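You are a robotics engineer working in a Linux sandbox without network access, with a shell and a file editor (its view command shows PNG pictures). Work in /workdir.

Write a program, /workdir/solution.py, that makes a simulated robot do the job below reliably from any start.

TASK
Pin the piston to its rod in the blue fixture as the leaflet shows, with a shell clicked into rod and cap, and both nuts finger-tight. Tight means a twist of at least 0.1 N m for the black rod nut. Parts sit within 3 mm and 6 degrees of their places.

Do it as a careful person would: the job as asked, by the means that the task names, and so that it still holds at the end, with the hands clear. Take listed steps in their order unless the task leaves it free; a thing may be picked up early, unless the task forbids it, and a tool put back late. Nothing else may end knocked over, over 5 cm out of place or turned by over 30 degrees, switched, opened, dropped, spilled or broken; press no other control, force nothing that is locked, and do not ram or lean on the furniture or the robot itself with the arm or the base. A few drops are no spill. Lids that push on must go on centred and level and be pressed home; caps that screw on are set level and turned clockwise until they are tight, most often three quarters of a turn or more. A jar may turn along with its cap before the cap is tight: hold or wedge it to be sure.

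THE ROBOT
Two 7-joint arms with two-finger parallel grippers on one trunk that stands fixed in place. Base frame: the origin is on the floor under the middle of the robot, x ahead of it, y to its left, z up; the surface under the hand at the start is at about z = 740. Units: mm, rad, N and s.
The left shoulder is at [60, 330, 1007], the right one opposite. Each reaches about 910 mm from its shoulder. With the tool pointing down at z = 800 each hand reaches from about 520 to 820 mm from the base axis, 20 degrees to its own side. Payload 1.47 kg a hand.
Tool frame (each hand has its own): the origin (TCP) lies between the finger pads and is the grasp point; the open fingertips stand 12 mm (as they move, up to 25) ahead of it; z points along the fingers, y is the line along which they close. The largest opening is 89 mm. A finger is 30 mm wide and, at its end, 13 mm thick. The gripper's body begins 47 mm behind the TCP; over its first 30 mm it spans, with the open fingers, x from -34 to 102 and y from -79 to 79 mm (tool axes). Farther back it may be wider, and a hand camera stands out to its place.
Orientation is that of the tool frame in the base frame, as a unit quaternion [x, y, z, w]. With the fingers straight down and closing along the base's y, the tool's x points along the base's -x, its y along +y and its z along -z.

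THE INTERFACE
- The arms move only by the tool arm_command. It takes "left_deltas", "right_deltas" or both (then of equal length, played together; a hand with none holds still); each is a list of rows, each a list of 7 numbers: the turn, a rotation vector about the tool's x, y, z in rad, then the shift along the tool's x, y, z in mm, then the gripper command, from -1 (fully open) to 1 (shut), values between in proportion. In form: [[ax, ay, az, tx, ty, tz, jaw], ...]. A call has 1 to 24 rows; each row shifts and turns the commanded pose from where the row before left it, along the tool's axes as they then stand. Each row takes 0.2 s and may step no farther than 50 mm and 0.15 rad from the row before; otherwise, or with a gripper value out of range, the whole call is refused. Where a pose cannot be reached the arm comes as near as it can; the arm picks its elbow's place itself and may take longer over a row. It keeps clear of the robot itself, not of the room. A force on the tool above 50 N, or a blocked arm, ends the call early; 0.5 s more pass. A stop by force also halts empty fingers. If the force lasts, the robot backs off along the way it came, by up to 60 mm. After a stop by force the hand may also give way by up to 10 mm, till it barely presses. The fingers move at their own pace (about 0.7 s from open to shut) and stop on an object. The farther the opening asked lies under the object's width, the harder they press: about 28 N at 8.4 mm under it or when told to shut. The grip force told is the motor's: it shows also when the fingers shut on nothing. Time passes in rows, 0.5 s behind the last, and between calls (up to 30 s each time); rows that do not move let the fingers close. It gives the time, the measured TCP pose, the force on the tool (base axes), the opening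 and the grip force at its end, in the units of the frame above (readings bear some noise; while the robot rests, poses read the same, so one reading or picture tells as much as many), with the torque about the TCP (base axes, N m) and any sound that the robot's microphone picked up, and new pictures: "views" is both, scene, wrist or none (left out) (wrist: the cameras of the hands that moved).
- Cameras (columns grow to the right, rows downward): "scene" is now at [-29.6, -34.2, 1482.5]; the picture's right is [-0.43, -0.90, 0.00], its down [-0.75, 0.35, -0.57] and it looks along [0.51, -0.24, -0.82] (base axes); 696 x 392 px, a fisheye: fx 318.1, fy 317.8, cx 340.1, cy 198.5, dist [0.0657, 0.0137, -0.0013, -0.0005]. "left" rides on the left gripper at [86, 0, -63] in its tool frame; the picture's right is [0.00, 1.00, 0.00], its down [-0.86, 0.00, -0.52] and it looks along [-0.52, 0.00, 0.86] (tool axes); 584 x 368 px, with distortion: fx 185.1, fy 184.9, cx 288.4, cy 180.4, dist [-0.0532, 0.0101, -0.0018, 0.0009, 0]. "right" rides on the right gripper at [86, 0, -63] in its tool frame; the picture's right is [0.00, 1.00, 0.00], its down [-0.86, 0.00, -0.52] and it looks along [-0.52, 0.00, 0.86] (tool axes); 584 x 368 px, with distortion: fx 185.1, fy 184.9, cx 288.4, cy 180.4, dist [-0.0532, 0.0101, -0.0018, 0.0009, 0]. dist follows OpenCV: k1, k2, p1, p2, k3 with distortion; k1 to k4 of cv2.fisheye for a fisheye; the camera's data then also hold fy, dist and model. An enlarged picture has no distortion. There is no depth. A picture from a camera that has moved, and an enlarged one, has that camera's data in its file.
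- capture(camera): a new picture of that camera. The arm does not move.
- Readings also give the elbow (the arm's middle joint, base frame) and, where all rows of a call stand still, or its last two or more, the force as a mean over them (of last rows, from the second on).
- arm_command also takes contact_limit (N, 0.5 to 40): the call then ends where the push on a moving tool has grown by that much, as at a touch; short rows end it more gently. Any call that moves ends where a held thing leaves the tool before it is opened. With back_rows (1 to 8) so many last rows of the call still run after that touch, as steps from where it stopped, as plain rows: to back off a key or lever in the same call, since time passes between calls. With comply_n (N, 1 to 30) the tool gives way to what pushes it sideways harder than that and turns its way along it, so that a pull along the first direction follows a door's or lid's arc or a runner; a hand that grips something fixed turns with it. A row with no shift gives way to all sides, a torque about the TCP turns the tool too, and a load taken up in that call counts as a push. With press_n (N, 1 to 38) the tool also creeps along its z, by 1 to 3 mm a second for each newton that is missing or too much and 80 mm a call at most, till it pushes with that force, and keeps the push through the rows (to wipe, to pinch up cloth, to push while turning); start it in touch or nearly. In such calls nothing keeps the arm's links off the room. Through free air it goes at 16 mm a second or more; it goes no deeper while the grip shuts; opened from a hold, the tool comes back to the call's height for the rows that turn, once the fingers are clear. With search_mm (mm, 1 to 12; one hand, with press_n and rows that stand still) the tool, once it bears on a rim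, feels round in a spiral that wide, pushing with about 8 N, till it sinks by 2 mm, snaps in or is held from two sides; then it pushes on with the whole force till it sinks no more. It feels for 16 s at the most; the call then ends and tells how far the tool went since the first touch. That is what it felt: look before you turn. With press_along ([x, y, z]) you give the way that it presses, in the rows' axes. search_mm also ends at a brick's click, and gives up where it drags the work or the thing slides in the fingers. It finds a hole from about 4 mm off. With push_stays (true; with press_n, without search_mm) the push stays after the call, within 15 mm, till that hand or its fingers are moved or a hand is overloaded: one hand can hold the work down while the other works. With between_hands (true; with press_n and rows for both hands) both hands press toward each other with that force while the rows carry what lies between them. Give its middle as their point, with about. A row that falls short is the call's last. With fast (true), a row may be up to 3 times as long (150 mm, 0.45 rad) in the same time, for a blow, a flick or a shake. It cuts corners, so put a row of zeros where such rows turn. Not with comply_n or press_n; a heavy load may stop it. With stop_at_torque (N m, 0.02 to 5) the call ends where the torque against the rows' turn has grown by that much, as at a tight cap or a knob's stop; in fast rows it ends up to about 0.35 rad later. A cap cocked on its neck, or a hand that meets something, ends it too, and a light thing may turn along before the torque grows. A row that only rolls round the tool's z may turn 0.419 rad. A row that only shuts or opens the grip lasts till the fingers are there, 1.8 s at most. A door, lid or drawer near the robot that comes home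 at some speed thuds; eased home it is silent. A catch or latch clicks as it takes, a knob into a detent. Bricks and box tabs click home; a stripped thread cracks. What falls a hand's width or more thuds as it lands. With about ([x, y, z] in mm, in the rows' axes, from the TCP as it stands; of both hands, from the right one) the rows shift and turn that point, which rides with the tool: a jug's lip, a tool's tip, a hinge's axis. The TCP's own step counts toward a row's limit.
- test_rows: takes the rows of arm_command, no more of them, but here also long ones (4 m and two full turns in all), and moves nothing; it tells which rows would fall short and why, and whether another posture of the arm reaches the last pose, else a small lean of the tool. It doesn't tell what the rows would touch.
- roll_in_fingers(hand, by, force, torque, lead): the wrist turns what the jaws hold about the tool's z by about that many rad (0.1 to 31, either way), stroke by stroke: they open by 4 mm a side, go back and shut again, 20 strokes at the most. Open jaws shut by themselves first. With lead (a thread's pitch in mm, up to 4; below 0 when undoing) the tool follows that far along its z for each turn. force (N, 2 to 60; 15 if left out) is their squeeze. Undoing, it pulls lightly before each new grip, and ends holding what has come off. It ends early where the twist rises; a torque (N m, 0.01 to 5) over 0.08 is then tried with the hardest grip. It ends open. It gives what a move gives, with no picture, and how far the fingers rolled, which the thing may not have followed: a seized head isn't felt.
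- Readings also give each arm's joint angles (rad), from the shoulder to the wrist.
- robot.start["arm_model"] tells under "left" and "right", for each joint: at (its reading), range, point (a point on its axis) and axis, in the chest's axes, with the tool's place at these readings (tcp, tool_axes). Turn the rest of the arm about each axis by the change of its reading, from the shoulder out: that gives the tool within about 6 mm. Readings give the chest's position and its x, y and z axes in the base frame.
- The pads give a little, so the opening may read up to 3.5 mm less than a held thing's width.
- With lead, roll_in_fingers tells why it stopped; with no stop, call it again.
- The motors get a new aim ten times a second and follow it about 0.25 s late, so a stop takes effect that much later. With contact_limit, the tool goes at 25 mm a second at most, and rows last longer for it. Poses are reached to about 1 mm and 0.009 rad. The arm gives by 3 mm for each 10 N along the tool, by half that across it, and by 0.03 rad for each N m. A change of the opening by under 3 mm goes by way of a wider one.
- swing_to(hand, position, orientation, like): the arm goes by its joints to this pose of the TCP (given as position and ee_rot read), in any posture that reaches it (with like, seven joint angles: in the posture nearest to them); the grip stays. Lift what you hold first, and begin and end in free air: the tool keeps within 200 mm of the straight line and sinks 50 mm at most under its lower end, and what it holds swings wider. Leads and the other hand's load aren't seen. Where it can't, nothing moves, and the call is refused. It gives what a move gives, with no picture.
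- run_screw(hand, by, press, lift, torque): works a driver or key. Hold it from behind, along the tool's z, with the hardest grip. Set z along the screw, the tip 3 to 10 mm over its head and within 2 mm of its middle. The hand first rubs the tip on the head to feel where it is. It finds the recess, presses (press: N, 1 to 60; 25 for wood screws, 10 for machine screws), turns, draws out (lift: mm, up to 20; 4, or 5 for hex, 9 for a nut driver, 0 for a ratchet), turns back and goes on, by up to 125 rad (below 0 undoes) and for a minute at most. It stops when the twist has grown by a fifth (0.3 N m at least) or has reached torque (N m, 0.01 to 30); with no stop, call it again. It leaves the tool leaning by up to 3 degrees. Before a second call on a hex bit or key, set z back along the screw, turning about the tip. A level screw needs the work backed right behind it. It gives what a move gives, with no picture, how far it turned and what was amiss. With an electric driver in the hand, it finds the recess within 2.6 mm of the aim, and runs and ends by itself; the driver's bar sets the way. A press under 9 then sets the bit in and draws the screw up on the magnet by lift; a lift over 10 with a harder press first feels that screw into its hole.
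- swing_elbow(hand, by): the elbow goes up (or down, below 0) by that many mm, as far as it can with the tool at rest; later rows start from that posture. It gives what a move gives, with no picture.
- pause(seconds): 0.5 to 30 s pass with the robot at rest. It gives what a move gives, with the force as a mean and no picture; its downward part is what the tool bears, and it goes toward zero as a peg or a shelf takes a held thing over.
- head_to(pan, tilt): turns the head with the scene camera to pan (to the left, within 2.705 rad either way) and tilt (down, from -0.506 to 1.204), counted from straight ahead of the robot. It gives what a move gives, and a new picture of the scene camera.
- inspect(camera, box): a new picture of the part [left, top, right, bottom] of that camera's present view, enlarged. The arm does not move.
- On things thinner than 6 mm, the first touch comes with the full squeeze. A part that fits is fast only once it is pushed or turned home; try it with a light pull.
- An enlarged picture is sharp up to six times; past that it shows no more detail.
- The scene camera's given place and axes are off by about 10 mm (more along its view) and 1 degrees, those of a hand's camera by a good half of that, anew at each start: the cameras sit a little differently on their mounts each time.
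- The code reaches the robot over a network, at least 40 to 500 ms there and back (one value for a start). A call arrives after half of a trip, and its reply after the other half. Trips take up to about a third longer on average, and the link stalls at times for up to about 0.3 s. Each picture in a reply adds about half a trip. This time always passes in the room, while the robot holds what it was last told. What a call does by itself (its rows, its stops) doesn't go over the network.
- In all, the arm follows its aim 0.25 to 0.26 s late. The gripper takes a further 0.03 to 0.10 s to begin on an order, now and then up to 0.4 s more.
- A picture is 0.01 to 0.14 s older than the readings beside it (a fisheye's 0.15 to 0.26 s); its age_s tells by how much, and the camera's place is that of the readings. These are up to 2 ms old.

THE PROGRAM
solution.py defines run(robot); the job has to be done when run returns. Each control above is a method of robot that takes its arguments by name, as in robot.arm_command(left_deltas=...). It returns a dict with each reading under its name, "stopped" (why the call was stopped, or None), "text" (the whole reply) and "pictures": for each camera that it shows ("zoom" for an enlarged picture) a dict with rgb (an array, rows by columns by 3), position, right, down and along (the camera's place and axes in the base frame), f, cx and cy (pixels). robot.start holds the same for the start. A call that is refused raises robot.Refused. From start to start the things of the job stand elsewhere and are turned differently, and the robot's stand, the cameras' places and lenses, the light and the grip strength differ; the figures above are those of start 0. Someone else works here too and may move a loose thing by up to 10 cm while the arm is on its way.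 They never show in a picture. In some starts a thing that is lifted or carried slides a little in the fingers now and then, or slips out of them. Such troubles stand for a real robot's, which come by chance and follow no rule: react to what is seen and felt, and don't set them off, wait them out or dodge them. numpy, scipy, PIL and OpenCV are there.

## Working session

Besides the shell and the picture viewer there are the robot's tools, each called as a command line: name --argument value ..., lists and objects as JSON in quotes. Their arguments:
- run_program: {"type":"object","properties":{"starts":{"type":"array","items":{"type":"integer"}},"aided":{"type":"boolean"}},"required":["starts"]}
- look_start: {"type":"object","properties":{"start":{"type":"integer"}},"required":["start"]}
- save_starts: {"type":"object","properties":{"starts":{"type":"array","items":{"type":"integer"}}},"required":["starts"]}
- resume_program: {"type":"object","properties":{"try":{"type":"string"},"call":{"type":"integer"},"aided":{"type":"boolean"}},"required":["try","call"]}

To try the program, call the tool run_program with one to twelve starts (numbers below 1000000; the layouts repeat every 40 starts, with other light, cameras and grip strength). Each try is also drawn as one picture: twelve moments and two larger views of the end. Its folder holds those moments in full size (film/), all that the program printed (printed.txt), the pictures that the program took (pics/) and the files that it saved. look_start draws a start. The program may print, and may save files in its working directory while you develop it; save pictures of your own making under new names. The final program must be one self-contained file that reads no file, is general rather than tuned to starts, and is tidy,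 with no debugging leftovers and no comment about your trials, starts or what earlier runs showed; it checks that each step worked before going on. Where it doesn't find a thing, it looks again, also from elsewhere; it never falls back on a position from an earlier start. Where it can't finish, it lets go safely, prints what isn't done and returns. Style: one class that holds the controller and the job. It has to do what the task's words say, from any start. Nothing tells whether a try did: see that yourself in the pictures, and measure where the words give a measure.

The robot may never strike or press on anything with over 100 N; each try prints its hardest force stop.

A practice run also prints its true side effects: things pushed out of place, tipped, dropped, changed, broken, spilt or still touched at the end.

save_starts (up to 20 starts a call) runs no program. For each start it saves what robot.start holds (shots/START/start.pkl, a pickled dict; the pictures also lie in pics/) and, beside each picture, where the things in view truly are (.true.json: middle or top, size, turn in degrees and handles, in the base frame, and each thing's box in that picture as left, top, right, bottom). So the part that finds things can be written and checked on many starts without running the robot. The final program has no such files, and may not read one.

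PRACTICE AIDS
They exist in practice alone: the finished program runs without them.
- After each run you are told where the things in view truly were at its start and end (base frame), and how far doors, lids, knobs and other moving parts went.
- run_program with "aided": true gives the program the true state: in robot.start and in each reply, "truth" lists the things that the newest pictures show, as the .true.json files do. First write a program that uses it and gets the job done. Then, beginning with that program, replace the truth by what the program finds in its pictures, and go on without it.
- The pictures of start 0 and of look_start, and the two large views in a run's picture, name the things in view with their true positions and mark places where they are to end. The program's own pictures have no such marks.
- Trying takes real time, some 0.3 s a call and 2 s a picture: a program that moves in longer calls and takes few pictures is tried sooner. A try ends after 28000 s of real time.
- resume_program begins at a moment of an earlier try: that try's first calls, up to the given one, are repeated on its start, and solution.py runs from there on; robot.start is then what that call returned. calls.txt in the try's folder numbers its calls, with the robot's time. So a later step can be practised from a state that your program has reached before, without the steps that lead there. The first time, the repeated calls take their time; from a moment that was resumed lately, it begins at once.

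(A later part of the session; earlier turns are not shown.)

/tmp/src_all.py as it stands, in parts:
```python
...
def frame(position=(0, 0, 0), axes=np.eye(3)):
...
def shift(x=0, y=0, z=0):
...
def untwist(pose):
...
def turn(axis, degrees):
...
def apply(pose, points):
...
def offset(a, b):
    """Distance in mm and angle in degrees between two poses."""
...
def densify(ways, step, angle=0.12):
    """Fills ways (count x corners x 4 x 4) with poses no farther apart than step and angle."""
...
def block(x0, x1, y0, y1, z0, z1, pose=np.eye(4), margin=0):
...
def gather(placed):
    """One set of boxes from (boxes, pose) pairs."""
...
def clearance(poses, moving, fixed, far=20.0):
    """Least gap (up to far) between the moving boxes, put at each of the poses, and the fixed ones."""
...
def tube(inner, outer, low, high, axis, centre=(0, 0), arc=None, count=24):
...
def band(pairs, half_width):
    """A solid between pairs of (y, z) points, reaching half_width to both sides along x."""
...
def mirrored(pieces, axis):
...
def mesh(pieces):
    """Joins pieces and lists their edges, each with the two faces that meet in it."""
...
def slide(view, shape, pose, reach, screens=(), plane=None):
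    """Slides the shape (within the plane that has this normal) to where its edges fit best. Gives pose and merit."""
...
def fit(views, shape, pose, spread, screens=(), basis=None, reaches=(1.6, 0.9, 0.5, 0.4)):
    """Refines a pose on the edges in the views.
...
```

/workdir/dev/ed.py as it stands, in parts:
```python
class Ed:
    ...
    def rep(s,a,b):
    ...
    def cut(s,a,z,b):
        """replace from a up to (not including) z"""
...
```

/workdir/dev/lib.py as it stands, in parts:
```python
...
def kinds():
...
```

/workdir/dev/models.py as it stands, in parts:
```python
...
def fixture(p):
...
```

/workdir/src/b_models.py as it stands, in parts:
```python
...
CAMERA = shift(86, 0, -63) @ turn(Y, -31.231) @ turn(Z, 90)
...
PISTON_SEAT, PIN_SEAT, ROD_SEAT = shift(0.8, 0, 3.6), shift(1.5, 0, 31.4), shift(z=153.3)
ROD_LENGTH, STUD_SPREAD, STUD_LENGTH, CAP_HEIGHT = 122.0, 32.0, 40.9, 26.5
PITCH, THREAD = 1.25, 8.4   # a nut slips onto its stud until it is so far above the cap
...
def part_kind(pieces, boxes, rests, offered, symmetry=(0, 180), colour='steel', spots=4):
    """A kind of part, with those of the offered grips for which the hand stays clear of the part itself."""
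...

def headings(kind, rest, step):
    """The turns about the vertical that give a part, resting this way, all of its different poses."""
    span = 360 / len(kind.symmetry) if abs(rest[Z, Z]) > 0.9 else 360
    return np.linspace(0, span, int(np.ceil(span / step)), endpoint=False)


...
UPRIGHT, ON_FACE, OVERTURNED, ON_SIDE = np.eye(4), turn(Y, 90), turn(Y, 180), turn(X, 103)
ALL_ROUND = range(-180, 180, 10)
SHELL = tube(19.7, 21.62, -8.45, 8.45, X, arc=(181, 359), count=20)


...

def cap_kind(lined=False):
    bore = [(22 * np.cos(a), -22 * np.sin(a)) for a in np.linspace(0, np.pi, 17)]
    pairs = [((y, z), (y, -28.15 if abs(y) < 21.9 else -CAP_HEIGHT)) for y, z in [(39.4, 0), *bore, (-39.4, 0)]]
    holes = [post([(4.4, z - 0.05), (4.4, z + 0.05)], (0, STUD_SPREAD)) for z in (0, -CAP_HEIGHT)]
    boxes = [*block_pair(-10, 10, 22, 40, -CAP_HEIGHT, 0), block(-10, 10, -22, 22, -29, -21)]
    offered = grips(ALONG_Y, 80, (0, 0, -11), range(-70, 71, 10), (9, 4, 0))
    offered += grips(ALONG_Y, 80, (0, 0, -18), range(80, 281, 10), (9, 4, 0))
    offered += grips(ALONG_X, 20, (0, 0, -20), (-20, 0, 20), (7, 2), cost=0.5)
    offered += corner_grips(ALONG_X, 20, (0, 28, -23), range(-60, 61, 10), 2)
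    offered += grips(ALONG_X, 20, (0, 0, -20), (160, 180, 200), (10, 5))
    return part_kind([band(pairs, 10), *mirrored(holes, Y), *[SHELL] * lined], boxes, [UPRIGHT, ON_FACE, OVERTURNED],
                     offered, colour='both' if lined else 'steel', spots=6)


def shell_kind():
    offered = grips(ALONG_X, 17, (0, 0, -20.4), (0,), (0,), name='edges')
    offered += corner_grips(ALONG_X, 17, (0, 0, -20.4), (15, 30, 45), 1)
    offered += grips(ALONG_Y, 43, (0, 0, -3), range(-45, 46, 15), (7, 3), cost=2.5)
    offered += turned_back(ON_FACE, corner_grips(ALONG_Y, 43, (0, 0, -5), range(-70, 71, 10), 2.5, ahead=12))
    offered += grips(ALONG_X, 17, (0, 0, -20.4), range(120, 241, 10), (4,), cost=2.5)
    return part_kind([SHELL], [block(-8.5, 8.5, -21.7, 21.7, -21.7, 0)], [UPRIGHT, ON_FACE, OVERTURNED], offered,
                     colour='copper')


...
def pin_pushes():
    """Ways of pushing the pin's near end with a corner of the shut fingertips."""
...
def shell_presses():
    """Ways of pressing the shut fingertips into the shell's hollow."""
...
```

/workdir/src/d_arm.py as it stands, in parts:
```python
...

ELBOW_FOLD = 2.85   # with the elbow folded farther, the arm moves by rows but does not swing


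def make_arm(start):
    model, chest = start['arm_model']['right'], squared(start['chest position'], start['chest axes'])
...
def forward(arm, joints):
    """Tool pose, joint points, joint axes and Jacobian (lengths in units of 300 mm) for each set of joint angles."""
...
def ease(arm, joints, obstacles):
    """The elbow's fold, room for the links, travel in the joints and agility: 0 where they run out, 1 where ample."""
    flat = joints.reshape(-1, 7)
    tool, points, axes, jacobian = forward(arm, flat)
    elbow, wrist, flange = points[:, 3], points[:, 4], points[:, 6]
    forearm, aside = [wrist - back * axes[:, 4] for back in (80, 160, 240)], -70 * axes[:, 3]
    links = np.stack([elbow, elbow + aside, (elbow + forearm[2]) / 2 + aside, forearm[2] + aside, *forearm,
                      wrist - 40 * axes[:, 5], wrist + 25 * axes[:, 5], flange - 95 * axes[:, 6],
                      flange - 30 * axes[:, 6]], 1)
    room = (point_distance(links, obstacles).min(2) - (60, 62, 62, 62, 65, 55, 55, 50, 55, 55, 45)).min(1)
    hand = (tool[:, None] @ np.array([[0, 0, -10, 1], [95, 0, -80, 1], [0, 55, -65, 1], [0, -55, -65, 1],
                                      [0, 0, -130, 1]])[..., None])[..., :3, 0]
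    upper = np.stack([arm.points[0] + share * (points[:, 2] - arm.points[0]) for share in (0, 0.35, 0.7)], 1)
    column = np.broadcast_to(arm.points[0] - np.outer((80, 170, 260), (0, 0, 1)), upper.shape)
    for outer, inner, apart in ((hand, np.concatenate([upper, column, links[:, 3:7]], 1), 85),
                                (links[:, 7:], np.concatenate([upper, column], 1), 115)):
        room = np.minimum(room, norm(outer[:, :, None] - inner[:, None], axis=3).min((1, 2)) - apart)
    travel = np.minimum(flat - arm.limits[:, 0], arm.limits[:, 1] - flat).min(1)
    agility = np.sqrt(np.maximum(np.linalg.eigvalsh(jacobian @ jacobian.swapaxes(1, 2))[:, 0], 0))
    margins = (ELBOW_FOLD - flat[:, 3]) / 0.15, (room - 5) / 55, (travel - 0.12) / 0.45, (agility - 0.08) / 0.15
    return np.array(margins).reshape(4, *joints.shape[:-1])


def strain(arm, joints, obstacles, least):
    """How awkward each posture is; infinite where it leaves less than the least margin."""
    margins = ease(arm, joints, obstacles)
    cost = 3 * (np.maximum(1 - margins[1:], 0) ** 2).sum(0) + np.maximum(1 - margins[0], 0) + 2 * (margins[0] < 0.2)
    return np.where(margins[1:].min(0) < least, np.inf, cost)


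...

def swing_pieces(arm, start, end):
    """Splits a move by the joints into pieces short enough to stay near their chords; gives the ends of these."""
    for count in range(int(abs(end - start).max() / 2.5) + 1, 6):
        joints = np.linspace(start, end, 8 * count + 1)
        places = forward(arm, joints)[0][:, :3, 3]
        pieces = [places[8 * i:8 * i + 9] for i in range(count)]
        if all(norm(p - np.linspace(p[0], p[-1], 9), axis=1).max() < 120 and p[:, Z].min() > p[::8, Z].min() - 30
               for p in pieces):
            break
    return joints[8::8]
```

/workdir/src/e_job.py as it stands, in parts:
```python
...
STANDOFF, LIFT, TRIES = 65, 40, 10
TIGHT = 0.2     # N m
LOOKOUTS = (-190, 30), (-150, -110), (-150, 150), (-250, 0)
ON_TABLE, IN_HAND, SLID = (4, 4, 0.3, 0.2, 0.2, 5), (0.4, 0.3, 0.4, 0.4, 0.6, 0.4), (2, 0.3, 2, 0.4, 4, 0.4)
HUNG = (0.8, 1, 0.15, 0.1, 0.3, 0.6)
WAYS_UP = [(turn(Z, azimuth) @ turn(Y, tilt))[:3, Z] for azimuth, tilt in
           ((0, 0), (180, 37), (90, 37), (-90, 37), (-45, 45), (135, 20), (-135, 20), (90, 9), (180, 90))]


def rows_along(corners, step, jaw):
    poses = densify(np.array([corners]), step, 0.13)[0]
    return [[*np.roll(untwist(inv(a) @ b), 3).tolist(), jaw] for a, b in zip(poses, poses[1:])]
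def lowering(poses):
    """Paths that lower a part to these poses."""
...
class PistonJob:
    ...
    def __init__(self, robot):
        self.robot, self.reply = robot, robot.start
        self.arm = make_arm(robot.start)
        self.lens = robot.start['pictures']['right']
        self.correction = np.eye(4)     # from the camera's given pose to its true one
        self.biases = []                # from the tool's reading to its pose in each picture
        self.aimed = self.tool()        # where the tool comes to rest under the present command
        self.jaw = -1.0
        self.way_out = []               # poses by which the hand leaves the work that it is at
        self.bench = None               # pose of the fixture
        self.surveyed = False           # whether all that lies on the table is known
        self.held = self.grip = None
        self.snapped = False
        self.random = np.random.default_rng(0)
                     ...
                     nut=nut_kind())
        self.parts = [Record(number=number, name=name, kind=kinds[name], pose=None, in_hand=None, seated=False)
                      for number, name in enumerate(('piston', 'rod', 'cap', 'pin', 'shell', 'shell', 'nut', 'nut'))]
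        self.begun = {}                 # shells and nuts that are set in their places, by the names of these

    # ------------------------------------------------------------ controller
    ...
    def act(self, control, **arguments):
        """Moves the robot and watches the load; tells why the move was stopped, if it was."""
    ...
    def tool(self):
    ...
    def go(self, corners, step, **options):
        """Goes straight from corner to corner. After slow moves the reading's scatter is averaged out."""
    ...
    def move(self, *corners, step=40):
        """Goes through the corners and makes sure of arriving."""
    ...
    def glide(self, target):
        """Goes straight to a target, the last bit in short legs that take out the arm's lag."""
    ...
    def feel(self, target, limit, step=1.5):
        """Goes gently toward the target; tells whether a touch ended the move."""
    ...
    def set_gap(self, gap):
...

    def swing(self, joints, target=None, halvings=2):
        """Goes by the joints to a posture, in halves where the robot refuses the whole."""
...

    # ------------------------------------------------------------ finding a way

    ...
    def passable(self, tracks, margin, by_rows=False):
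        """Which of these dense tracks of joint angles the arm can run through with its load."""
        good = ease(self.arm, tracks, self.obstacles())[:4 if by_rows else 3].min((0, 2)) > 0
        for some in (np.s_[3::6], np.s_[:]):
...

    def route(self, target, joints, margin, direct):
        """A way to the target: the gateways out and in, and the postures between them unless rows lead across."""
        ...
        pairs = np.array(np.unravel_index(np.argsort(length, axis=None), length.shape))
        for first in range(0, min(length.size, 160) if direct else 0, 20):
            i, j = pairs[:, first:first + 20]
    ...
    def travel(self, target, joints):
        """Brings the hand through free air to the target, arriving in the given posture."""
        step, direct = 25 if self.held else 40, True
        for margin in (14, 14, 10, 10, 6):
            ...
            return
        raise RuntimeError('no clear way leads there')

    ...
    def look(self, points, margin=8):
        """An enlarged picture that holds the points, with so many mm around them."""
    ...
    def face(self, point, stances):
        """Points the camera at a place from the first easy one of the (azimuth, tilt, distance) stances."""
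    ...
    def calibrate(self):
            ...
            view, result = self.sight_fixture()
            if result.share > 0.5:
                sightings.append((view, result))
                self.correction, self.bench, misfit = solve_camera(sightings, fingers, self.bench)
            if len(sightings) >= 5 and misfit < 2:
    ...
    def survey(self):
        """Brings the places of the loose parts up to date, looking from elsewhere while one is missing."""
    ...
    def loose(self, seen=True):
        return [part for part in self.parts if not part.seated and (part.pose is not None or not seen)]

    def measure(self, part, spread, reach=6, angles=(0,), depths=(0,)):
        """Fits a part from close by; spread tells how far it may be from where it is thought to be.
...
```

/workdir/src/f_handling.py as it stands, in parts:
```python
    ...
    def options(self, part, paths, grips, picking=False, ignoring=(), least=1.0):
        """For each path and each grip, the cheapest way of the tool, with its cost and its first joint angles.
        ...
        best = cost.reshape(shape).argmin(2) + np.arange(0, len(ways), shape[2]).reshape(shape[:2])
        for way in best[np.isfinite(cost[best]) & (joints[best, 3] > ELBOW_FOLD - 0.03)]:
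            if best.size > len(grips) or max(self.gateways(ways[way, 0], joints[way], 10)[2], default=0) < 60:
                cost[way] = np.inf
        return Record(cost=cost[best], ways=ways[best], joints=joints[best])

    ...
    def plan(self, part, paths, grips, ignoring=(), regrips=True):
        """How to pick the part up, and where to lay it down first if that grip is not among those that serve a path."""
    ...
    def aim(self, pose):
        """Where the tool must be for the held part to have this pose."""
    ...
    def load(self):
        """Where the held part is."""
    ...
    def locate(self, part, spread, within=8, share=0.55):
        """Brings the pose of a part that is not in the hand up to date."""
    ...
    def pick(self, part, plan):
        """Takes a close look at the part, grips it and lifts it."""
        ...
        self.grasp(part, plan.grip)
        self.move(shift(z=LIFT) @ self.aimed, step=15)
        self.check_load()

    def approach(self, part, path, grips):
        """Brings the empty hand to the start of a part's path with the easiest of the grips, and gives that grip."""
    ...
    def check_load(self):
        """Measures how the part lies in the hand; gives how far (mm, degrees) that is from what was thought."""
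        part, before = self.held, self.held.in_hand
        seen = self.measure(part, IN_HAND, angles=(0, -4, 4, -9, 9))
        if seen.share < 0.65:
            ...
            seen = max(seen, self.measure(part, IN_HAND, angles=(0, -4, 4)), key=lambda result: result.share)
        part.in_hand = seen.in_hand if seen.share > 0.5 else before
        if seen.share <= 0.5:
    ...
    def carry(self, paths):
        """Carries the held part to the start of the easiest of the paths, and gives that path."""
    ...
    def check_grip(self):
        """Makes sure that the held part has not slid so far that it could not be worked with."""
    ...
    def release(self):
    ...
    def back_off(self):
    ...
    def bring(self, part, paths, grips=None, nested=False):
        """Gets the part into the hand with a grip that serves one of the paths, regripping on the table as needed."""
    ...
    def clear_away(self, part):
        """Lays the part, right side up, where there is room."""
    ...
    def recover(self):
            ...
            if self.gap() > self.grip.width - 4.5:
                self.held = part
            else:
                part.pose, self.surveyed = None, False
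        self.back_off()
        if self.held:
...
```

```bash
cd /workdir && rm -rf /tmp/src_before_stage7 && cp -r src /tmp/src_before_stage7 && cat dev/ed.py && cat > /tmp/e1.py <<'E'
exec(open('/workdir/dev/ed.py').read())
with Ed('d_arm.py') as e:
    e.rep("ELBOW_FOLD = 2.85   # with the elbow folded farther, the arm moves by rows but does not swing\n\n\n", "")
    e.rep('''"""The elbow's fold, room for the links, travel in the joints and agility: 0 where they run out, 1 where ample."""''',
          '''"""Room for the links, travel in the joints and agility: 0 where they run out, 1 where they are ample."""''')
    e.rep("(60, 62, 62, 62, 65, 55, 55, 50, 55, 55, 45)", "(70, 72, 72, 72, 72, 62, 62, 57, 62, 57, 45)")
    e.rep("""    margins = (ELBOW_FOLD - flat[:, 3]) / 0.15, (room - 5) / 55, (travel - 0.12) / 0.45, (agility - 0.08) / 0.15
    return np.array(margins).reshape(4, *joints.shape[:-1])""",
"""    margins = (room - 5) / 50, (travel - 0.12) / 0.45, (agility - 0.08) / 0.15
    return np.array(margins).reshape(3, *joints.shape[:-1])""")
    e.rep("""    cost = 3 * (np.maximum(1 - margins[1:], 0) ** 2).sum(0) + np.maximum(1 - margins[0], 0) + 2 * (margins[0] < 0.2)
    return np.where(margins[1:].min(0) < least, np.inf, cost)""",
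"""    return np.where(margins.min(0) < least, np.inf, 3 * (np.maximum(1 - margins, 0) ** 2).sum(0))""")
s=open('/workdir/src/d_arm.py').read(); s=s[:s.index("\n\ndef swing_pieces")]; open('/workdir/src/d_arm.py','w').write(s)

with Ed('e_job.py') as e:
    e.rep("SLID = (4, 4, 0.3, 0.2, 0.2, 5), (0.4, 0.3, 0.4, 0.4, 0.6, 0.4), (2, 0.3, 2, 0.4, 4, 0.4)", "SLID = (4, 4, 0.3, 0.2, 0.2, 5), (0.4, 0.3, 0.4, 0.4, 0.6, 0.4), (2, 0.4, 2, 2, 4, 2)")
    e.cut("    def swing(self, joints, target=None, halvings=2):", "    # ------------------------------------------------------------ finding a way",
'''    def swing(self, *postures):
        """Goes by the joints through the postures, in pieces so short that the robot cannot choose another way."""
        for start, end in zip([self.joints(), *postures], postures):
            change = abs((end - start) * (1, 1, 1, 1, 1, 1, 0.6)).max()
            for joints in np.linspace(start, end, int(change / 0.3 + 0.75) + 1)[1:]:
                pose = forward(self.arm, joints[None])[0][0]
                try:
                    stopped = self.act('swing_to', hand='right', position=pose[:3, 3].tolist(), like=joints.tolist(),
                                       orientation=Rotation.from_matrix(pose[:3, :3]).as_quat().tolist())
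                except self.robot.Refused:
                    stopped = self.go([pose], 20)
                if stopped or abs(self.joints() - joints).max() > 1.2:
                    raise RuntimeError(f'a swing went astray ({stopped})')

''')
    e.rep("[:4 if by_rows else 3].min((0, 2)) > 0", "[:3 if by_rows else 2].min((0, 2)) > 0")
    e.rep("def route(self, target, joints, margin, direct):", "def route(self, target, joints, margin):")
    e.rep("range(0, min(length.size, 160) if direct else 0, 20)", "range(0, min(length.size, 160), 20)")
    e.cut("        step, direct = 25 if self.held else 40, True", "        raise RuntimeError('no clear way leads there')",
'''        step = 25 if self.held else 40
        for margin in (14, 14, 10, 10, 6):
            found = self.route(target, joints, margin)
            if not found:
                continue
            out, gateway, postures = found
            if not postures:
                self.move(out, gateway, target, step=step)
                return
            if offset(self.tool(), out)[0] > 4:
                self.move(out, step=step)
            self.swing(*postures)
            if max(offset(self.tool(), target)) > 4:
                self.move(target, step=step)
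            return
''')
    e.rep("""            if result.share > 0.5:
                sightings.append((view, result))
                self.correction""", """            if result.share > 0.5:
                sightings = [(view, result), *(seen for seen in sightings if seen[1].share > 0.8 * result.share)]
                self.correction""")
    e.rep("""        self.parts = [Record(number=number, name=name, kind=kinds[name], pose=None, in_hand=None, seated=False)
                      for number, name in enumerate(('piston', 'rod', 'cap', 'pin', 'shell', 'shell', 'nut', 'nut'))]
        self.begun = {}                 # shells and nuts that are set in their places, by the names of these
""", """        self.parts = [Record(number=number, name=name, kind=kinds[name], pose=None, in_hand=None, place=None)
                      for number, name in enumerate(('piston', 'rod', 'cap', 'pin', 'shell', 'shell', 'nut', 'nut'))]
        self.piston, self.rod, self.cap, self.pin = self.parts[:4]
""")
    e.rep("if not part.seated and (part.pose is not None or not seen)]", "if not part.place and (part.pose is not None or not seen)]")
s=open('/workdir/src/e_job.py').read(); s=s[:s.index("    def measure(self, part, spread")]+'''    def measure(self, part, spread, moves=(np.eye(4),), reach=6):
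        """Fits a part from close by; spread tells how far it may be from where it is thought to be.

        Failing that it is sought within reach of where the moves take it, a held part's in the tool's axes.
        """
        held, shape = part is self.held, part.kind.shape
        extent = [self.load()] if held else [part.pose, *(part.pose @ move for move in moves)]
        view = self.look(np.concatenate([apply(pose, shape.points) for pose in extent]), margin=reach + 2)
        screens, plane = self.screens(view, without=[part]), None if held else np.eye(3)[Z]
        poses = [view.tool @ move @ part.in_hand if held else part.pose @ move for move in moves]
        slid = sorted((slide(view, shape, pose, reach, screens, plane) for pose in poses), key=lambda found: -found[1])
        starts = [(view.tool @ part.in_hand if held else part.pose, spread)]
        starts += [(pose, SLID if held else spread) for pose, _ in slid[:6]]
        results = [fit([view], shape, *start, lambda _: screens, view.tool if held else None,
                       reaches=(2.5, 1.6, 1, 0.6, 0.4)) for start in starts]
        for result in results:
            result.share *= min(1, result.count / (0.4 * results[0].count + 1))
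            result.in_hand = inv(view.tool) @ result.pose
        return max(results, key=lambda result: result.share + 0.06 * (result is results[0]))
'''; open('/workdir/src/e_job.py','w').write(s)

with Ed('f_handling.py') as e:
    e.cut("        for way in best[np.isfinite(cost[best]) & (joints[best, 3]", "        return Record(cost=cost[best]", "")
    e.rep("""        self.move(shift(z=LIFT) @ self.aimed, step=15)
        self.check_load()
""", """        self.move(*self.aimed @ inv(plan.way[1]) @ plan.way[2:], step=15)
        self.check_load()

    def take_back(self, part, path, grips):
        \"\"\"Draws a part that does not sit right out of its place, along the path by which it came.\"\"\"
        offered = [grip for grip in part.kind.grips if grips in (None, grip.name)]
        picks = self.options(part, np.array([[*path[:-1], part.pose]]), offered, picking=True)
        best = picks.cost.argmin()
        if np.isinf(picks.cost[0, best]):
            raise RuntimeError(f'the fingers cannot get at the {part.name}')
        self.pick(part, Record(grip=offered[best], way=picks.ways[0, best], joints=picks.joints[0, best]))
""")
    e.cut("        seen = self.measure(part, IN_HAND, angles=(0, -4, 4, -9, 9))", "        part.in_hand = seen.in_hand if seen.share > 0.5",
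"""        near = [turn(Y, angle) for angle in (0, -4, 4, -9, 9)]
        seen = self.measure(part, IN_HAND, near)
        if seen.share < 0.65:
            far = [frame(depth * CAMERA[:3, Z]) @ turn(Y, angle)
                   for depth in range(-16, 41, 8) for angle in range(-90, 91, 10)]
            part.in_hand = self.measure(part, IN_HAND, far, reach=40).in_hand
            seen = max(seen, self.measure(part, IN_HAND, near), key=lambda result: result.share)
""")
    e.rep("""                self.held = part
            else:
                part.pose, self.surveyed = None, False
""", """                self.held, part.place = part, None
            elif not part.place:
                part.pose, self.surveyed = None, False
""")
with Ed('b_models.py') as e:
    e.rep("def cap_kind(lined=False):", "def cap_kind():")
    e.rep("""    return part_kind([band(pairs, 10), *mirrored(holes, Y), *[SHELL] * lined], boxes, [UPRIGHT, ON_FACE, OVERTURNED],
                     offered, colour='both' if lined else 'steel', spots=6)""",
"""    return part_kind([band(pairs, 10), *mirrored(holes, Y)], boxes, [UPRIGHT, ON_FACE, OVERTURNED], offered, spots=6)""")
    e.rep("SHELL = tube(19.7, 21.62, -8.45, 8.45, X, arc=(181, 359), count=20)\n", "")
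    e.rep("""    return part_kind([SHELL], [block(-8.5, 8.5, -21.7, 21.7, -21.7, 0)], [UPRIGHT, ON_FACE, OVERTURNED], offered,
                     colour='copper')""", """    return part_kind([tube(19.7, 21.62, -8.45, 8.45, X, arc=(181, 359), count=20)],
                     [block(-8.5, 8.5, -21.7, 21.7, -21.7, 0)], [UPRIGHT, ON_FACE, OVERTURNED], offered, colour='copper')""")
    e.rep("def headings(kind, rest, step):", '''def joined(kind, other, pose):
    """The kind of part that results when another is fixed to it in that pose."""
    shape = mesh([(kind.shape.points, kind.shape.faces), (apply(pose, other.shape.points), other.shape.faces)])
    boxes = gather([(kind.boxes, np.eye(4)), (other.boxes, pose)])
    return Record(**{**vars(kind), 'shape': shape, 'boxes': boxes, 'colour': 'both'})


def headings(kind, rest, step):''')
E
python3 /tmp/e1.py && cat > src/g_steps.py <<'E'

    # ------------------------------------------------------------ fitting parts

    def placed(self, place):
        """The part that has been brought to a place, if any."""
        return next((part for part in self.parts if part.place == place), None)

    def spare(self, name):
        """A loose part of that name, if possible one that is in sight."""
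        return min((part for part in self.loose(seen=False) if part.name == name), key=lambda part: part.pose is None)

    def fetch(self, part, place, path, grips=None, host=None):
        """Clears a path of loose things and brings the part to its start."""
        paths = np.array([path])
        for other in self.loose():
            boxes = gather([(other.kind.boxes, other.pose)])
            if other not in (part, host) and clearance(densify(paths, 15), part.kind.boxes, boxes).min() < 8:
                self.clear_away(other)
        if part.place:
            self.take_back(part, path, grips)
        else:
            self.bring(part, paths, grips)
        self.check_grip()
        self.carry(paths)
        self.check_grip()
        part.place, part.pose = place, path[-1]

    def insert(self, pose, along, mouth, enough):
        """Slides the held part along a direction to within enough of a pose.

        Where it meets the rim at the mouth, so far before that pose, it is tried again a little aside.
        """
        def left():
            return (pose - self.load())[:3, 3] @ along

        for up, aside in 1.4 * np.array([(0, 0), (1, 0), (-1, 0), (0, 1), (0, -1), (1, 1), (1, -1), (-1, 1), (-1, -1)]):
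            target = frame(up * np.cross(along, pose[:3, Y]) + aside * pose[:3, Y]) @ pose
            self.glide(self.aim(frame(-(mouth + 4) * along) @ target))
            if self.feel(self.aim(target), 5) and enough < left() < mouth - 4:
                self.feel(self.aim(target), 12)
            if left() < enough:
                return
            self.move(frame((left() - mouth - 4) * along) @ self.aimed, step=5)
            self.check_load()
            self.check_grip()
        raise RuntimeError(f'the {self.held.name} does not go in')

    def confirm(self, part, spread, moves):
        """Gives the pose of a part that was brought to its place; if it is not there, it counts as loose again."""
        seen = self.measure(part, spread, moves)
        if seen.share < 0.65:
            part.pose, part.place, self.surveyed = None, None, False
            raise RuntimeError(f'the {part.name} is not where it was set')
        return seen.pose

    def sits(self, part, seat):
        """Whether a look shows the part on its seat; it is sought all along its way in."""
        if not part.place:
            return False
        way_in, spread, limits = SEATS[part.name]
        stances = [(azimuth, tilt, distance) for distance in (210, 260) for tilt in (45, 30) for azimuth in (0, -25)]
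        self.face(apply(seat, part.kind.middle), stances)
        part.pose = seat
        part.pose = self.confirm(part, spread, densify(np.array([[np.eye(4), shift(*way_in)]]), 7)[0])
        error = abs(untwist(inv(seat) @ part.pose))
        return (np.r_[error[:3], np.degrees(error[3:])] < limits).all()

    def leave(self, part, seat):
        """Lets go of the part and makes sure that it sits."""
        self.release()
        self.back_off()
        if not self.sits(part, seat):
            raise RuntimeError(f'the {part.name} does not sit right')

    def join(self, host, part, pose):
        host.kind = joined(host.kind, part.kind, pose)
        self.parts.remove(part)

    # ------------------------------------------------------------ the leaflet's steps

    def make_room(self):
        """Moves aside the parts that could hardly be got at once the rod stands in the fixture."""
        loose = self.loose()
        self.parts += [Record(kind=part.kind, pose=self.bench @ seat) for part, seat in
                       ((self.piston, PISTON_SEAT), (self.rod, ROD_SEAT))]
        costs = [self.options(part, lowering(part.pose[None]), part.kind.grips, True, loose).cost for part in loose]
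        del self.parts[-2:]
        for part, cost in zip(loose, costs):
            if part.name in ('cap', 'shell', 'nut') and (cost < 11).sum() < 3:
                self.clear_away(part)
                self.survey()

    def seat_piston(self):
        piston, seat = self.piston, self.bench @ PISTON_SEAT
        if self.sits(piston, seat):
            return
        self.fetch(piston, 'at the stop', [seat @ shift(-75, 0, 42), seat @ shift(-62, 0, 2), seat @ shift(-1, 0, 1.5)])
        self.move(self.aim(seat @ shift(-62, 0, 2)), step=15)
        self.glide(self.aim(seat @ shift(-35, 0, 1.8)))
        self.feel(self.aim(seat @ shift(-5, 0, 1.8)), 12, step=4)
        self.feel(shift(z=-5) @ self.aimed, 3, step=1)
        self.feel(shift(x=12) @ self.aimed, 8, step=1)
        if offset(self.load(), seat)[0] > 6:
            raise RuntimeError('the piston does not come to its stop')
        self.leave(piston, seat)

    def seat_rod(self):
        rod, seat = self.rod, self.bench @ ROD_SEAT
        if self.sits(rod, seat):
            return
        self.fetch(rod, 'on the arms', [seat @ shift(-50, 0, 52), seat @ shift(0, 0, 45), seat])
        self.move(self.aim(seat @ shift(0, 0, 45)), step=15)
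        x, y, _ = apply(inv(seat), self.piston.pose[:3, 3])
        for aside in (0, 1.3, -1.3, 2.6, -2.6):
            lean = turn(Y, -np.degrees((x + aside) / ROD_LENGTH))
            self.glide(self.aim(seat @ shift(0, y / 2, 32) @ lean))
            if not self.feel(self.aim(seat @ shift(0, y / 2, 14) @ lean), 4):
                break
        self.feel(self.aim(seat @ shift(0, y / 2, -4) @ lean), 6)
        if offset(self.load(), seat)[0] > 3:
            self.check_load()
        if offset(self.load(), seat)[0] > 5:
            raise RuntimeError('the rod does not go down between the bosses')
        self.leave(rod, seat)

    def pin_seat(self):
        return frame(apply(self.piston.pose @ inv(PISTON_SEAT), PIN_SEAT[:3, 3]), self.bench[:3, :3])

    def seat_pin(self):
        pin, seat = self.pin, self.pin_seat() @ shift(-24)
        if self.sits(pin, seat):
            return
        self.fetch(pin, 'in the bore', [seat @ shift(-63, 0, 20), seat @ shift(-48), seat @ shift(-1)], 'end')
        self.move(self.aim(seat @ shift(-48)), step=15)
        self.insert(seat, seat[:3, X], mouth=34, enough=5)
        self.leave(pin, seat)

    def push_pin(self):
        pin, seat = self.pin, self.pin_seat()
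        push = self.approach(pin, [pin.pose @ shift(-12), seat @ shift(-6.5)], pin_pushes())
        self.glide(self.way_out[0])
        self.way_out.append(self.way_out[0] @ shift(z=-STANDOFF))
        self.feel(seat @ shift(6.5) @ push, 15)
        pushed = self.tool() @ inv(push)
        self.back_off()
        if apply(inv(seat), pushed[:3, 3])[X] < -4.5:
            raise RuntimeError('the pin does not go home')
        pin.pose = seat

    def set_shell(self, host, spread):
        shell = self.spare('shell')
        self.fetch(shell, host.name, [host.pose @ shift(z=70), host.pose @ shift(z=6.5)], 'edges', host)
        self.locate(host, spread)
        self.glide(self.aim(host.pose @ shift(z=15)))
        self.snapped = False
        self.feel(self.aim(host.pose), 3, step=1)
        if offset(self.load(), host.pose)[0] > 12:
            raise RuntimeError(f'the shell does not go into the {host.name}')
        self.release()
        self.back_off()

    def click_shell(self, host, spread):
        """Sets a shell into the hollow of the rod or the cap and presses it home with the shut fingertips."""
        if not self.placed(host.name):
            self.set_shell(host, spread)
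        shell = self.placed(host.name)
        shell.pose = host.pose @ shift(z=1)
        press = self.approach(shell, lowering(host.pose[None])[0], shell_presses())
        self.locate(host, spread)
        shell.pose = host.pose @ shift(z=1)
        self.confirm(shell, (1, 1, 1, 5, 1, 1), [np.eye(4)])
        for force in (5, 8, 14, 20, 8, 30):
            self.glide(host.pose @ shift(z=8) @ press)
            self.feel(host.pose @ shift(z=-5 - force / 3) @ press, force)
            self.move(*self.way_out, step=15)
            self.locate(host, spread)
            if self.snapped:
                self.join(host, shell, np.eye(4))
                return
        raise RuntimeError(f'the shell has not clicked into the {host.name}')

    def line_rod(self):
        self.click_shell(self.rod, HUNG)

    def line_cap(self):
        cap = self.cap
        if cap.pose is None:
            raise RuntimeError('the cap is not to be seen')
        if not self.placed(cap.name):
            shell = self.spare('shell')
            edges = [grip for grip in shell.kind.grips if grip.name == 'edges']
            ways = self.options(shell, lowering(shift(z=6.5) @ cap.pose[None]), edges)
            if cap.pose[Z, Z] < 0.9 or ways.cost.min() > 12:
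                self.clear_away(cap)
                self.survey()
        self.click_shell(cap, ON_TABLE)

    def seat_cap(self):
        cap, rod = self.cap, self.rod
        if not self.sits(cap, rod.pose @ OVERTURNED):
            self.fetch(cap, 'on the studs', [shift(z=60) @ rod.pose @ OVERTURNED, rod.pose @ OVERTURNED])
            self.locate(rod, HUNG)
            self.insert(shift(z=-4) @ rod.pose @ OVERTURNED, -rod.pose[:3, Z], mouth=STUD_LENGTH + 4, enough=6.5)
            self.leave(cap, rod.pose @ OVERTURNED)
        self.join(rod, cap, OVERTURNED)

    def nut_seat(self, stud):
        return self.rod.pose @ shift(0, STUD_SPREAD if stud == 'left' else -STUD_SPREAD, CAP_HEIGHT)

    def set_nut(self, stud):
        """Slips a nut over the stud's tip, down to where the thread begins."""
        nut = self.spare('nut')
        self.fetch(nut, stud, [self.nut_seat(stud) @ shift(z=height) for height in (LIFT, THREAD)], 'flats')
        self.locate(self.rod, HUNG)
        start = self.nut_seat(stud) @ shift(z=THREAD)
        self.glide(self.aim(start @ shift(z=10)))
        self.feel(self.aim(start @ shift(z=-4)), 2, step=1)
        if (self.load() - start)[Z, 3] > 2:
            self.press((0, 0, -1), 4, 0.6, search_mm=4)
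            if (self.load() - start)[Z, 3] > 2.5:
                raise RuntimeError(f'the nut does not go onto the {stud} stud')
        self.release()
        self.back_off()
        nut.pose = start

    def nut_height(self, stud):
        """How high the nut on this stud is seen above the cap."""
        moves = [shift(z=height) @ turn(Z, angle) for height in (0, -4, 4) for angle in (0, 20, 40)]
        return (self.confirm(self.placed(stud), (0.7, 0.7, 2, 0.3, 0.3, 20), moves) - self.nut_seat(stud))[Z, 3]

    def screw_nut(self, stud):
        """Runs a nut down its stud until the twist at the wrist shows that it is tight."""
        if not self.placed(stud):
            self.set_nut(stud)
        nut, seat = self.placed(stud), self.nut_seat(stud)
        flats = [grip for grip in nut.kind.grips if grip.name == 'flats']
        grip = self.approach(nut, lowering(nut.pose[None])[0], flats)
        height = self.nut_height(stud)
        if abs(height - (nut.pose - seat)[Z, 3]) < 2.5:
            height = (nut.pose - seat)[Z, 3]
        self.glide(seat @ shift(z=height + 12) @ grip)
        for _ in range(6):
            if self.feel(seat @ shift(z=height) @ grip, 5):
                raise RuntimeError(f'the fingers met something on their way to the {stud} nut')
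            self.act('roll_in_fingers', hand='right', by=min(18, (height + 1) * 2 * np.pi / PITCH), lead=PITCH,
                     torque=TIGHT)
            height = max(0.0, height - self.reply['fingers rolled'] * PITCH / (2 * np.pi))
            nut.pose, report = seat @ shift(z=height), self.reply['text']
            if 'stopped' in report:
                break
        self.set_gap(24)
        self.back_off()
        if self.nut_height(stud) > 2.5 or 'rose to the torque' not in report:
            raise RuntimeError(f'the {stud} nut is not tight')
        nut.pose = seat
E
python3 - <<'E'
exec(open('/workdir/dev/ed.py').read())
with Ed('e_job.py') as e:
    e.rep("HUNG = (0.8, 1, 0.15, 0.1, 0.3, 0.6)\n", """HUNG = (0.8, 1, 0.15, 0.1, 0.3, 0.6)
SEATS = dict(   # where a part comes from, its play on the way, and how far off it may sit; in mm and degrees
    piston=((-56, 0, 0), (2, 2, 0.2, 0.2, 0.2, 3), (2, 2.5, 2, 2, 2, 4)),
    rod=((0, 0, 20), (1, 1.5, 0.5, 0.5, 0.7, 1), (3, 3, 2, 2, 2, 4)),
    pin=((-20, 0, 0), (3, 1, 1, 0.1, 1, 1), (9, 3, 3, 9, 5, 5)),
    cap=((0, 0, -35), (1, 1, 1, 1, 1, 1), (2.5, 2.5, 2, 2.5, 4, 4)))
""")
E
grep -n "seated\|begun\|self.part(" src/*.py dev/harness.py dev/off.py dev/state.py | cut -c1-160
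```

```text
class Ed:
    def __init__(s,p): s.p='/workdir/src/'+p if '/' not in p else p; s.s=open(s.p).read()
    def rep(s,a,b):
        assert s.s.count(a)==1,(s.s.count(a),a); s.s=s.s.replace(a,b); return s
    def cut(s,a,z,b):
        """replace from a up to (not including) z"""
        assert s.s.count(a)==1,(s.s.count(a),a); i=s.s.index(a); j=s.s.index(z,i+1) if z else len(s.s); s.s=s.s[:i]+b+s.s[j:]; return s
    def __enter__(s): return s
    def __exit__(s,t,*a):
        if t is None: open(s.p,'w').write(s.s)
dev/harness.py:34:                                 parts=[(p.name, p.pose, p.in_hand if p is self.held else None, p.seated) for p in self.parts]))
dev/harness.py:61:        label = getattr(step, '__name__', '').strip('<>') + str(sum(p.seated for p in self.parts))
dev/harness.py:75:        print('>> survey', ' '.join(p.name + ' MISSING' if p.pose is None else f"{p.name}{apply(inv(self.bench) @ p.pose, p.kind.middle).round
dev/harness.py:86:                     lens={k: v for k, v in self.lens.items() if k != 'rgb'}, parts=[(p.name, p.pose, p.seated, p.kind.colour) for p in self.p
dev/harness.py:88:                     begun={k: [i for i, p in enumerate(self.parts) if p is v] for k, v in self.begun.items()})
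dev/harness.py:103:    j.parts = [Record(**{**vars(j.parts[0]), 'number': i, 'name': n, 'pose': T, 'seated': s, 'kind': cap_kind(True) if c == 'both' else kinds
dev/harness.py:105:    j.begun = {k: j.parts[v[0]] for k, v in st.get('begun', {}).items() if v}
dev/state.py:7:    j.parts=[Record(**{**vars(j.parts[0]),'number':i,'name':n,'pose':T,'seated':se,'kind':cap_kind(True) if c=='both' else K[n]}) for i,(n,T,se,c
dev/state.py:8:    j.surveyed=True; j.begun={k:j.parts[v[0]] for k,v in st.get('begun',{}).items() if v}
```

```bash
cd /workdir && ls && ls src dev && wc -l src/*.py && cat dev/harness.py
```

```text
dev
lay.py
pics
runs
shots
solution.py
src
start0
dev:
armview.py
b1.py
b2.py
b3.py
base.py
build.py
bundle.py
dimfit.py
e1.py
e2.py
e3.py
e4.py
ed.py
f1.py
f2.py
f3.py
f4.py
f5.py
f6.py
f7.py
fake.py
fix.pkl
fix2.pkl
geo.py
harness.py
he17.pkl
inhand.py
k1.py
k2.py
kin.py
lib.py
models.py
mont.py
o_all.py
o_room.py
off.py
p_all.py
parts.pkl
plib.py
refusals.pkl
room.txt
seg.sh
state.py
sum.sh
t_all.py
t_collect.py
t_creep.py
t_fold.py
t_nut.py
t_prec.py
t_ref.py
t_swing.py
tr.sh
tri.py
v4.py
why.py

src:
a_geometry.py
b_models.py
c_vision.py
d_arm.py
e_job.py
f_handling.py
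g_steps.py
h_whole.py
z_run.py
  236 src/a_geometry.py
  252 src/b_models.py
  268 src/c_vision.py
  110 src/d_arm.py
  438 src/e_job.py
  294 src/f_handling.py
  255 src/g_steps.py
   49 src/h_whole.py
    4 src/z_run.py
 1906 total


# ================================================================ DEV HARNESS
import pickle, time, base64, zlib, traceback
np.set_printoptions(precision=2, suppress=True, linewidth=200)
import builtins
TRACE = open('trace.txt', 'w')
def print(*a, **k):
    builtins.print(*a, file=TRACE, flush=True)
def tell(*a):
    print(*a); builtins.print(*a)
def d6(T):
    w = untwist(T); return np.r_[w[:3], np.degrees(w[3:])]
TRUE_NAMES = {'piston':'piston','connecting rod':'rod','piston pin':'pin','rod cap':'cap','bearing shell':'shell','black rod nut':'nut'}
def desc(T):
    z=T[:3,2]; x=T[:3,0]; return f"t{np.degrees(np.arccos(np.clip(-z[2],-1,1))):.0f}a{np.degrees(np.arctan2(z[1],z[0])) if z[2]>-.999 else np.degrees(np.arctan2(x[1],x[0])):.0f}{'U' if x[2]>-.01 else 'D'}"
class Dev(PistonJob):
    ncall = 0
    log = []
    quiet = False
    def call(self, control, **a):
        t0 = time.process_time()
        try:
            r = super().call(control, **a)
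        except self.robot.Refused as e:
            print('   REFUSED', control, e, {k: np.array(v).round(3).tolist() for k, v in a.items() if k in ('position', 'orientation', 'like')}, 'from', self.joints(), self.reading()[:3, 3]); raise
        self.ncall += 1
        if control == 'roll_in_fingers' and not hasattr(self, 'kk'): self.kk = 1; print(list(r), r['stopped'])
        if 'truth' in r: self.truth = r['truth']
        if control in ('inspect', 'capture'):
            pic = r['pictures']['zoom' if control == 'inspect' else a['camera']]
            self.log.append(dict(n=self.ncall, pic={k: v for k, v in pic.items() if k != 'rgb'}, gap=self.gap(), tag=getattr(self, 'tag', ''), truth=r.get('truth'),
                                 correction=self.correction, bench=self.bench, reading=self.reading(), q=self.joints(),
                                 parts=[(p.name, p.pose, p.in_hand if p is self.held else None, p.seated) for p in self.parts]))
            print(f'  [{self.ncall}] {control} {getattr(self, "tag", "")}')
        else:
            rows = a.get('right_deltas') or a.get('left_deltas') or []
            o = {k: v for k, v in a.items() if 'deltas' not in k and k not in ('hand', 'position', 'orientation', 'like')}
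            T = self.tool() if self.bench is None else inv(self.bench) @ self.tool()
            extra = ''
            if control == 'swing_to': extra = f"dq {abs(self.joints() - a.get('like', 0)).max():.2f} q {self.joints()}"
            txt = r.get('text', '')
            notes = [l for l in txt.split('\n') if l and not l.startswith(('time', 'left_', 'right_', 'chest', 'head', 'right joints allow', 'left joints allow'))]
            print(f"  [{self.ncall}] t{r['time']:.0f} {control[:5]} n{len(rows)} {o or ''} at {T[:3, 3]} F{np.array(r['right_force'])} M{np.array(r['right_torque'])} gap {r['right_finger_gap']} {extra} {' | '.join(notes).replace('the force on the tool changed by as much as was asked', 'TOUCH').replace('(right hand)', '')[:500]}")
        return r
    def glide(self, target):
        super().glide(target); print('   glide err', d6(inv(frame(target[:3, 3])) @ self.tool() @ inv(target) @ frame(target[:3, 3])))
    def feel(self, target, limit, step=1.5):
        r = super().feel(target, limit, step)
        if self.held and (r or step < 4): print('>> felt', r, self.held.name, d6(inv(self.bench) @ self.load()))
        return r
    def measure(self, part, spread, *a, **k):
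        self.tag = ('wide ' if a else 'hand ' if part is self.held else 'see ') + part.name
        pose = self.load() if part is self.held else part.pose
        r = super().measure(part, spread, *a, **k)
        ref = self.tool() if part is self.held else frame(pose[:3, 3], self.bench[:3, :3])
        self.log[-1]['fit'] = r.pose; self.log[-1]['part'] = [i for i, p in enumerate(self.parts) if p is part][0]
        print(f'>> {self.tag} share {r.share:.2f} n{r.count} change', d6(inv(ref) @ r.pose @ inv(pose) @ ref), 'at', d6(inv(self.bench) @ r.pose), self.true(part.name))
        return r
    def attempt(self, step):
        label = getattr(step, '__name__', '').strip('<>') + str(sum(p.seated for p in self.parts))
        self.label = label
        if self.bench is not None: self.snapshot(label)
        r = super().attempt(step)
        if step == self.get_ready: print('correction', d6(self.correction), 'bench', d6(self.bench))
        if not r: tell('gave up', label)
        return r
    def distrust_grip(self):
        super().distrust_grip()
        if self.bench is not None: self.snapshot(f'trouble{self.ncall}')
    def true(self, name):
        return [(apply(inv(self.bench), t['centre']).round(1).tolist(), t['yaw'], t['tilt']) for t in getattr(self, 'truth', None) or [] if TRUE_NAMES.get(t['name']) == name]
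    def survey(self):
        self.tag = 'over'; super().survey()
        print('>> survey', ' '.join(p.name + ' MISSING' if p.pose is None else f"{p.name}{apply(inv(self.bench) @ p.pose, p.kind.middle).round()}{'' if p.pose[2, 2] > .9 or p.name == 'rod' else '(TURNED)'}" for p in self.parts if not p.seated))
    def plan(self, part, *a, **k):
        t0 = time.process_time(); r = super().plan(part, *a, **k)
        print('>> plan', part.name, r and f"cost {r.cost:.1f} {r.grip.name} {desc(r.way[1])} -> {'LAY' + str(d6(inv(self.bench) @ r.laying[-1])) if r.laying is not None else desc(r.put[-2])}", f'{time.process_time() - t0:.1f}s')
        return r
    def sight_fixture(self):
        self.tag = 'fix'; return super().sight_fixture()
    def sight_fingers(self):
        self.tag = 'fingers'; v, r = super().sight_fingers(); print('share', r.share, r.count, d6(inv(v.tool) @ r.pose)); return v, r
    def snapshot(self, label):
        state = dict(correction=self.correction, bias=self.biases, bench=self.bench, jaw=self.jaw, ncall=self.ncall, arm=vars(self.arm),
                     lens={k: v for k, v in self.lens.items() if k != 'rgb'}, parts=[(p.name, p.pose, p.seated, p.kind.colour) for p in self.parts],
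                     held=self.held and ([i for i, p in enumerate(self.parts) if p is self.held][0], self.held.in_hand, vars(self.grip)), way_out=self.way_out,
                     begun={k: [i for i, p in enumerate(self.parts) if p is v] for k, v in self.begun.items()})
        pickle.dump(state, open(f'state_{label}.pkl', 'wb')); print('== snapshot', label, 'call', self.ncall)
    def dump(self):
        pickle.dump(self.log, open('log.pkl', 'wb'))
def restore(robot, path):
    st = pickle.load(open('/workdir/runs/' + path + '.pkl', 'rb'))
    s0 = pickle.load(open('/workdir/shots/0/start.pkl', 'rb'))
    now = dict(robot.start)
    class R:
        Refused = robot.Refused
        start = {**s0, **{k: v for k, v in now.items() if k != 'pictures'}}
        def __getattr__(self, k): return getattr(robot, k)
    j = Dev(R()); j.arm = Record(**st['arm']); j.lens = dict(st['lens'], rgb=s0['pictures']['right']['rgb'])
    j.correction, j.biases, j.bench, j.jaw, j.ncall = st['correction'], st['bias'], st['bench'], st['jaw'], st['ncall']
    kinds = {p.name: p.kind for p in j.parts}
    j.parts = [Record(**{**vars(j.parts[0]), 'number': i, 'name': n, 'pose': T, 'seated': s, 'kind': cap_kind(True) if c == 'both' else kinds[n]}) for i, (n, T, s, c) in enumerate(st['parts'])]
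    j.aimed = j.tool(); j.surveyed = True; j.way_out = st.get('way_out', [])
    j.begun = {k: j.parts[v[0]] for k, v in st.get('begun', {}).items() if v}
    if st.get('held'):
        i, T, g = st['held']; j.held = j.parts[i]; j.held.in_hand = T; j.grip = Record(**g)
    return j
```

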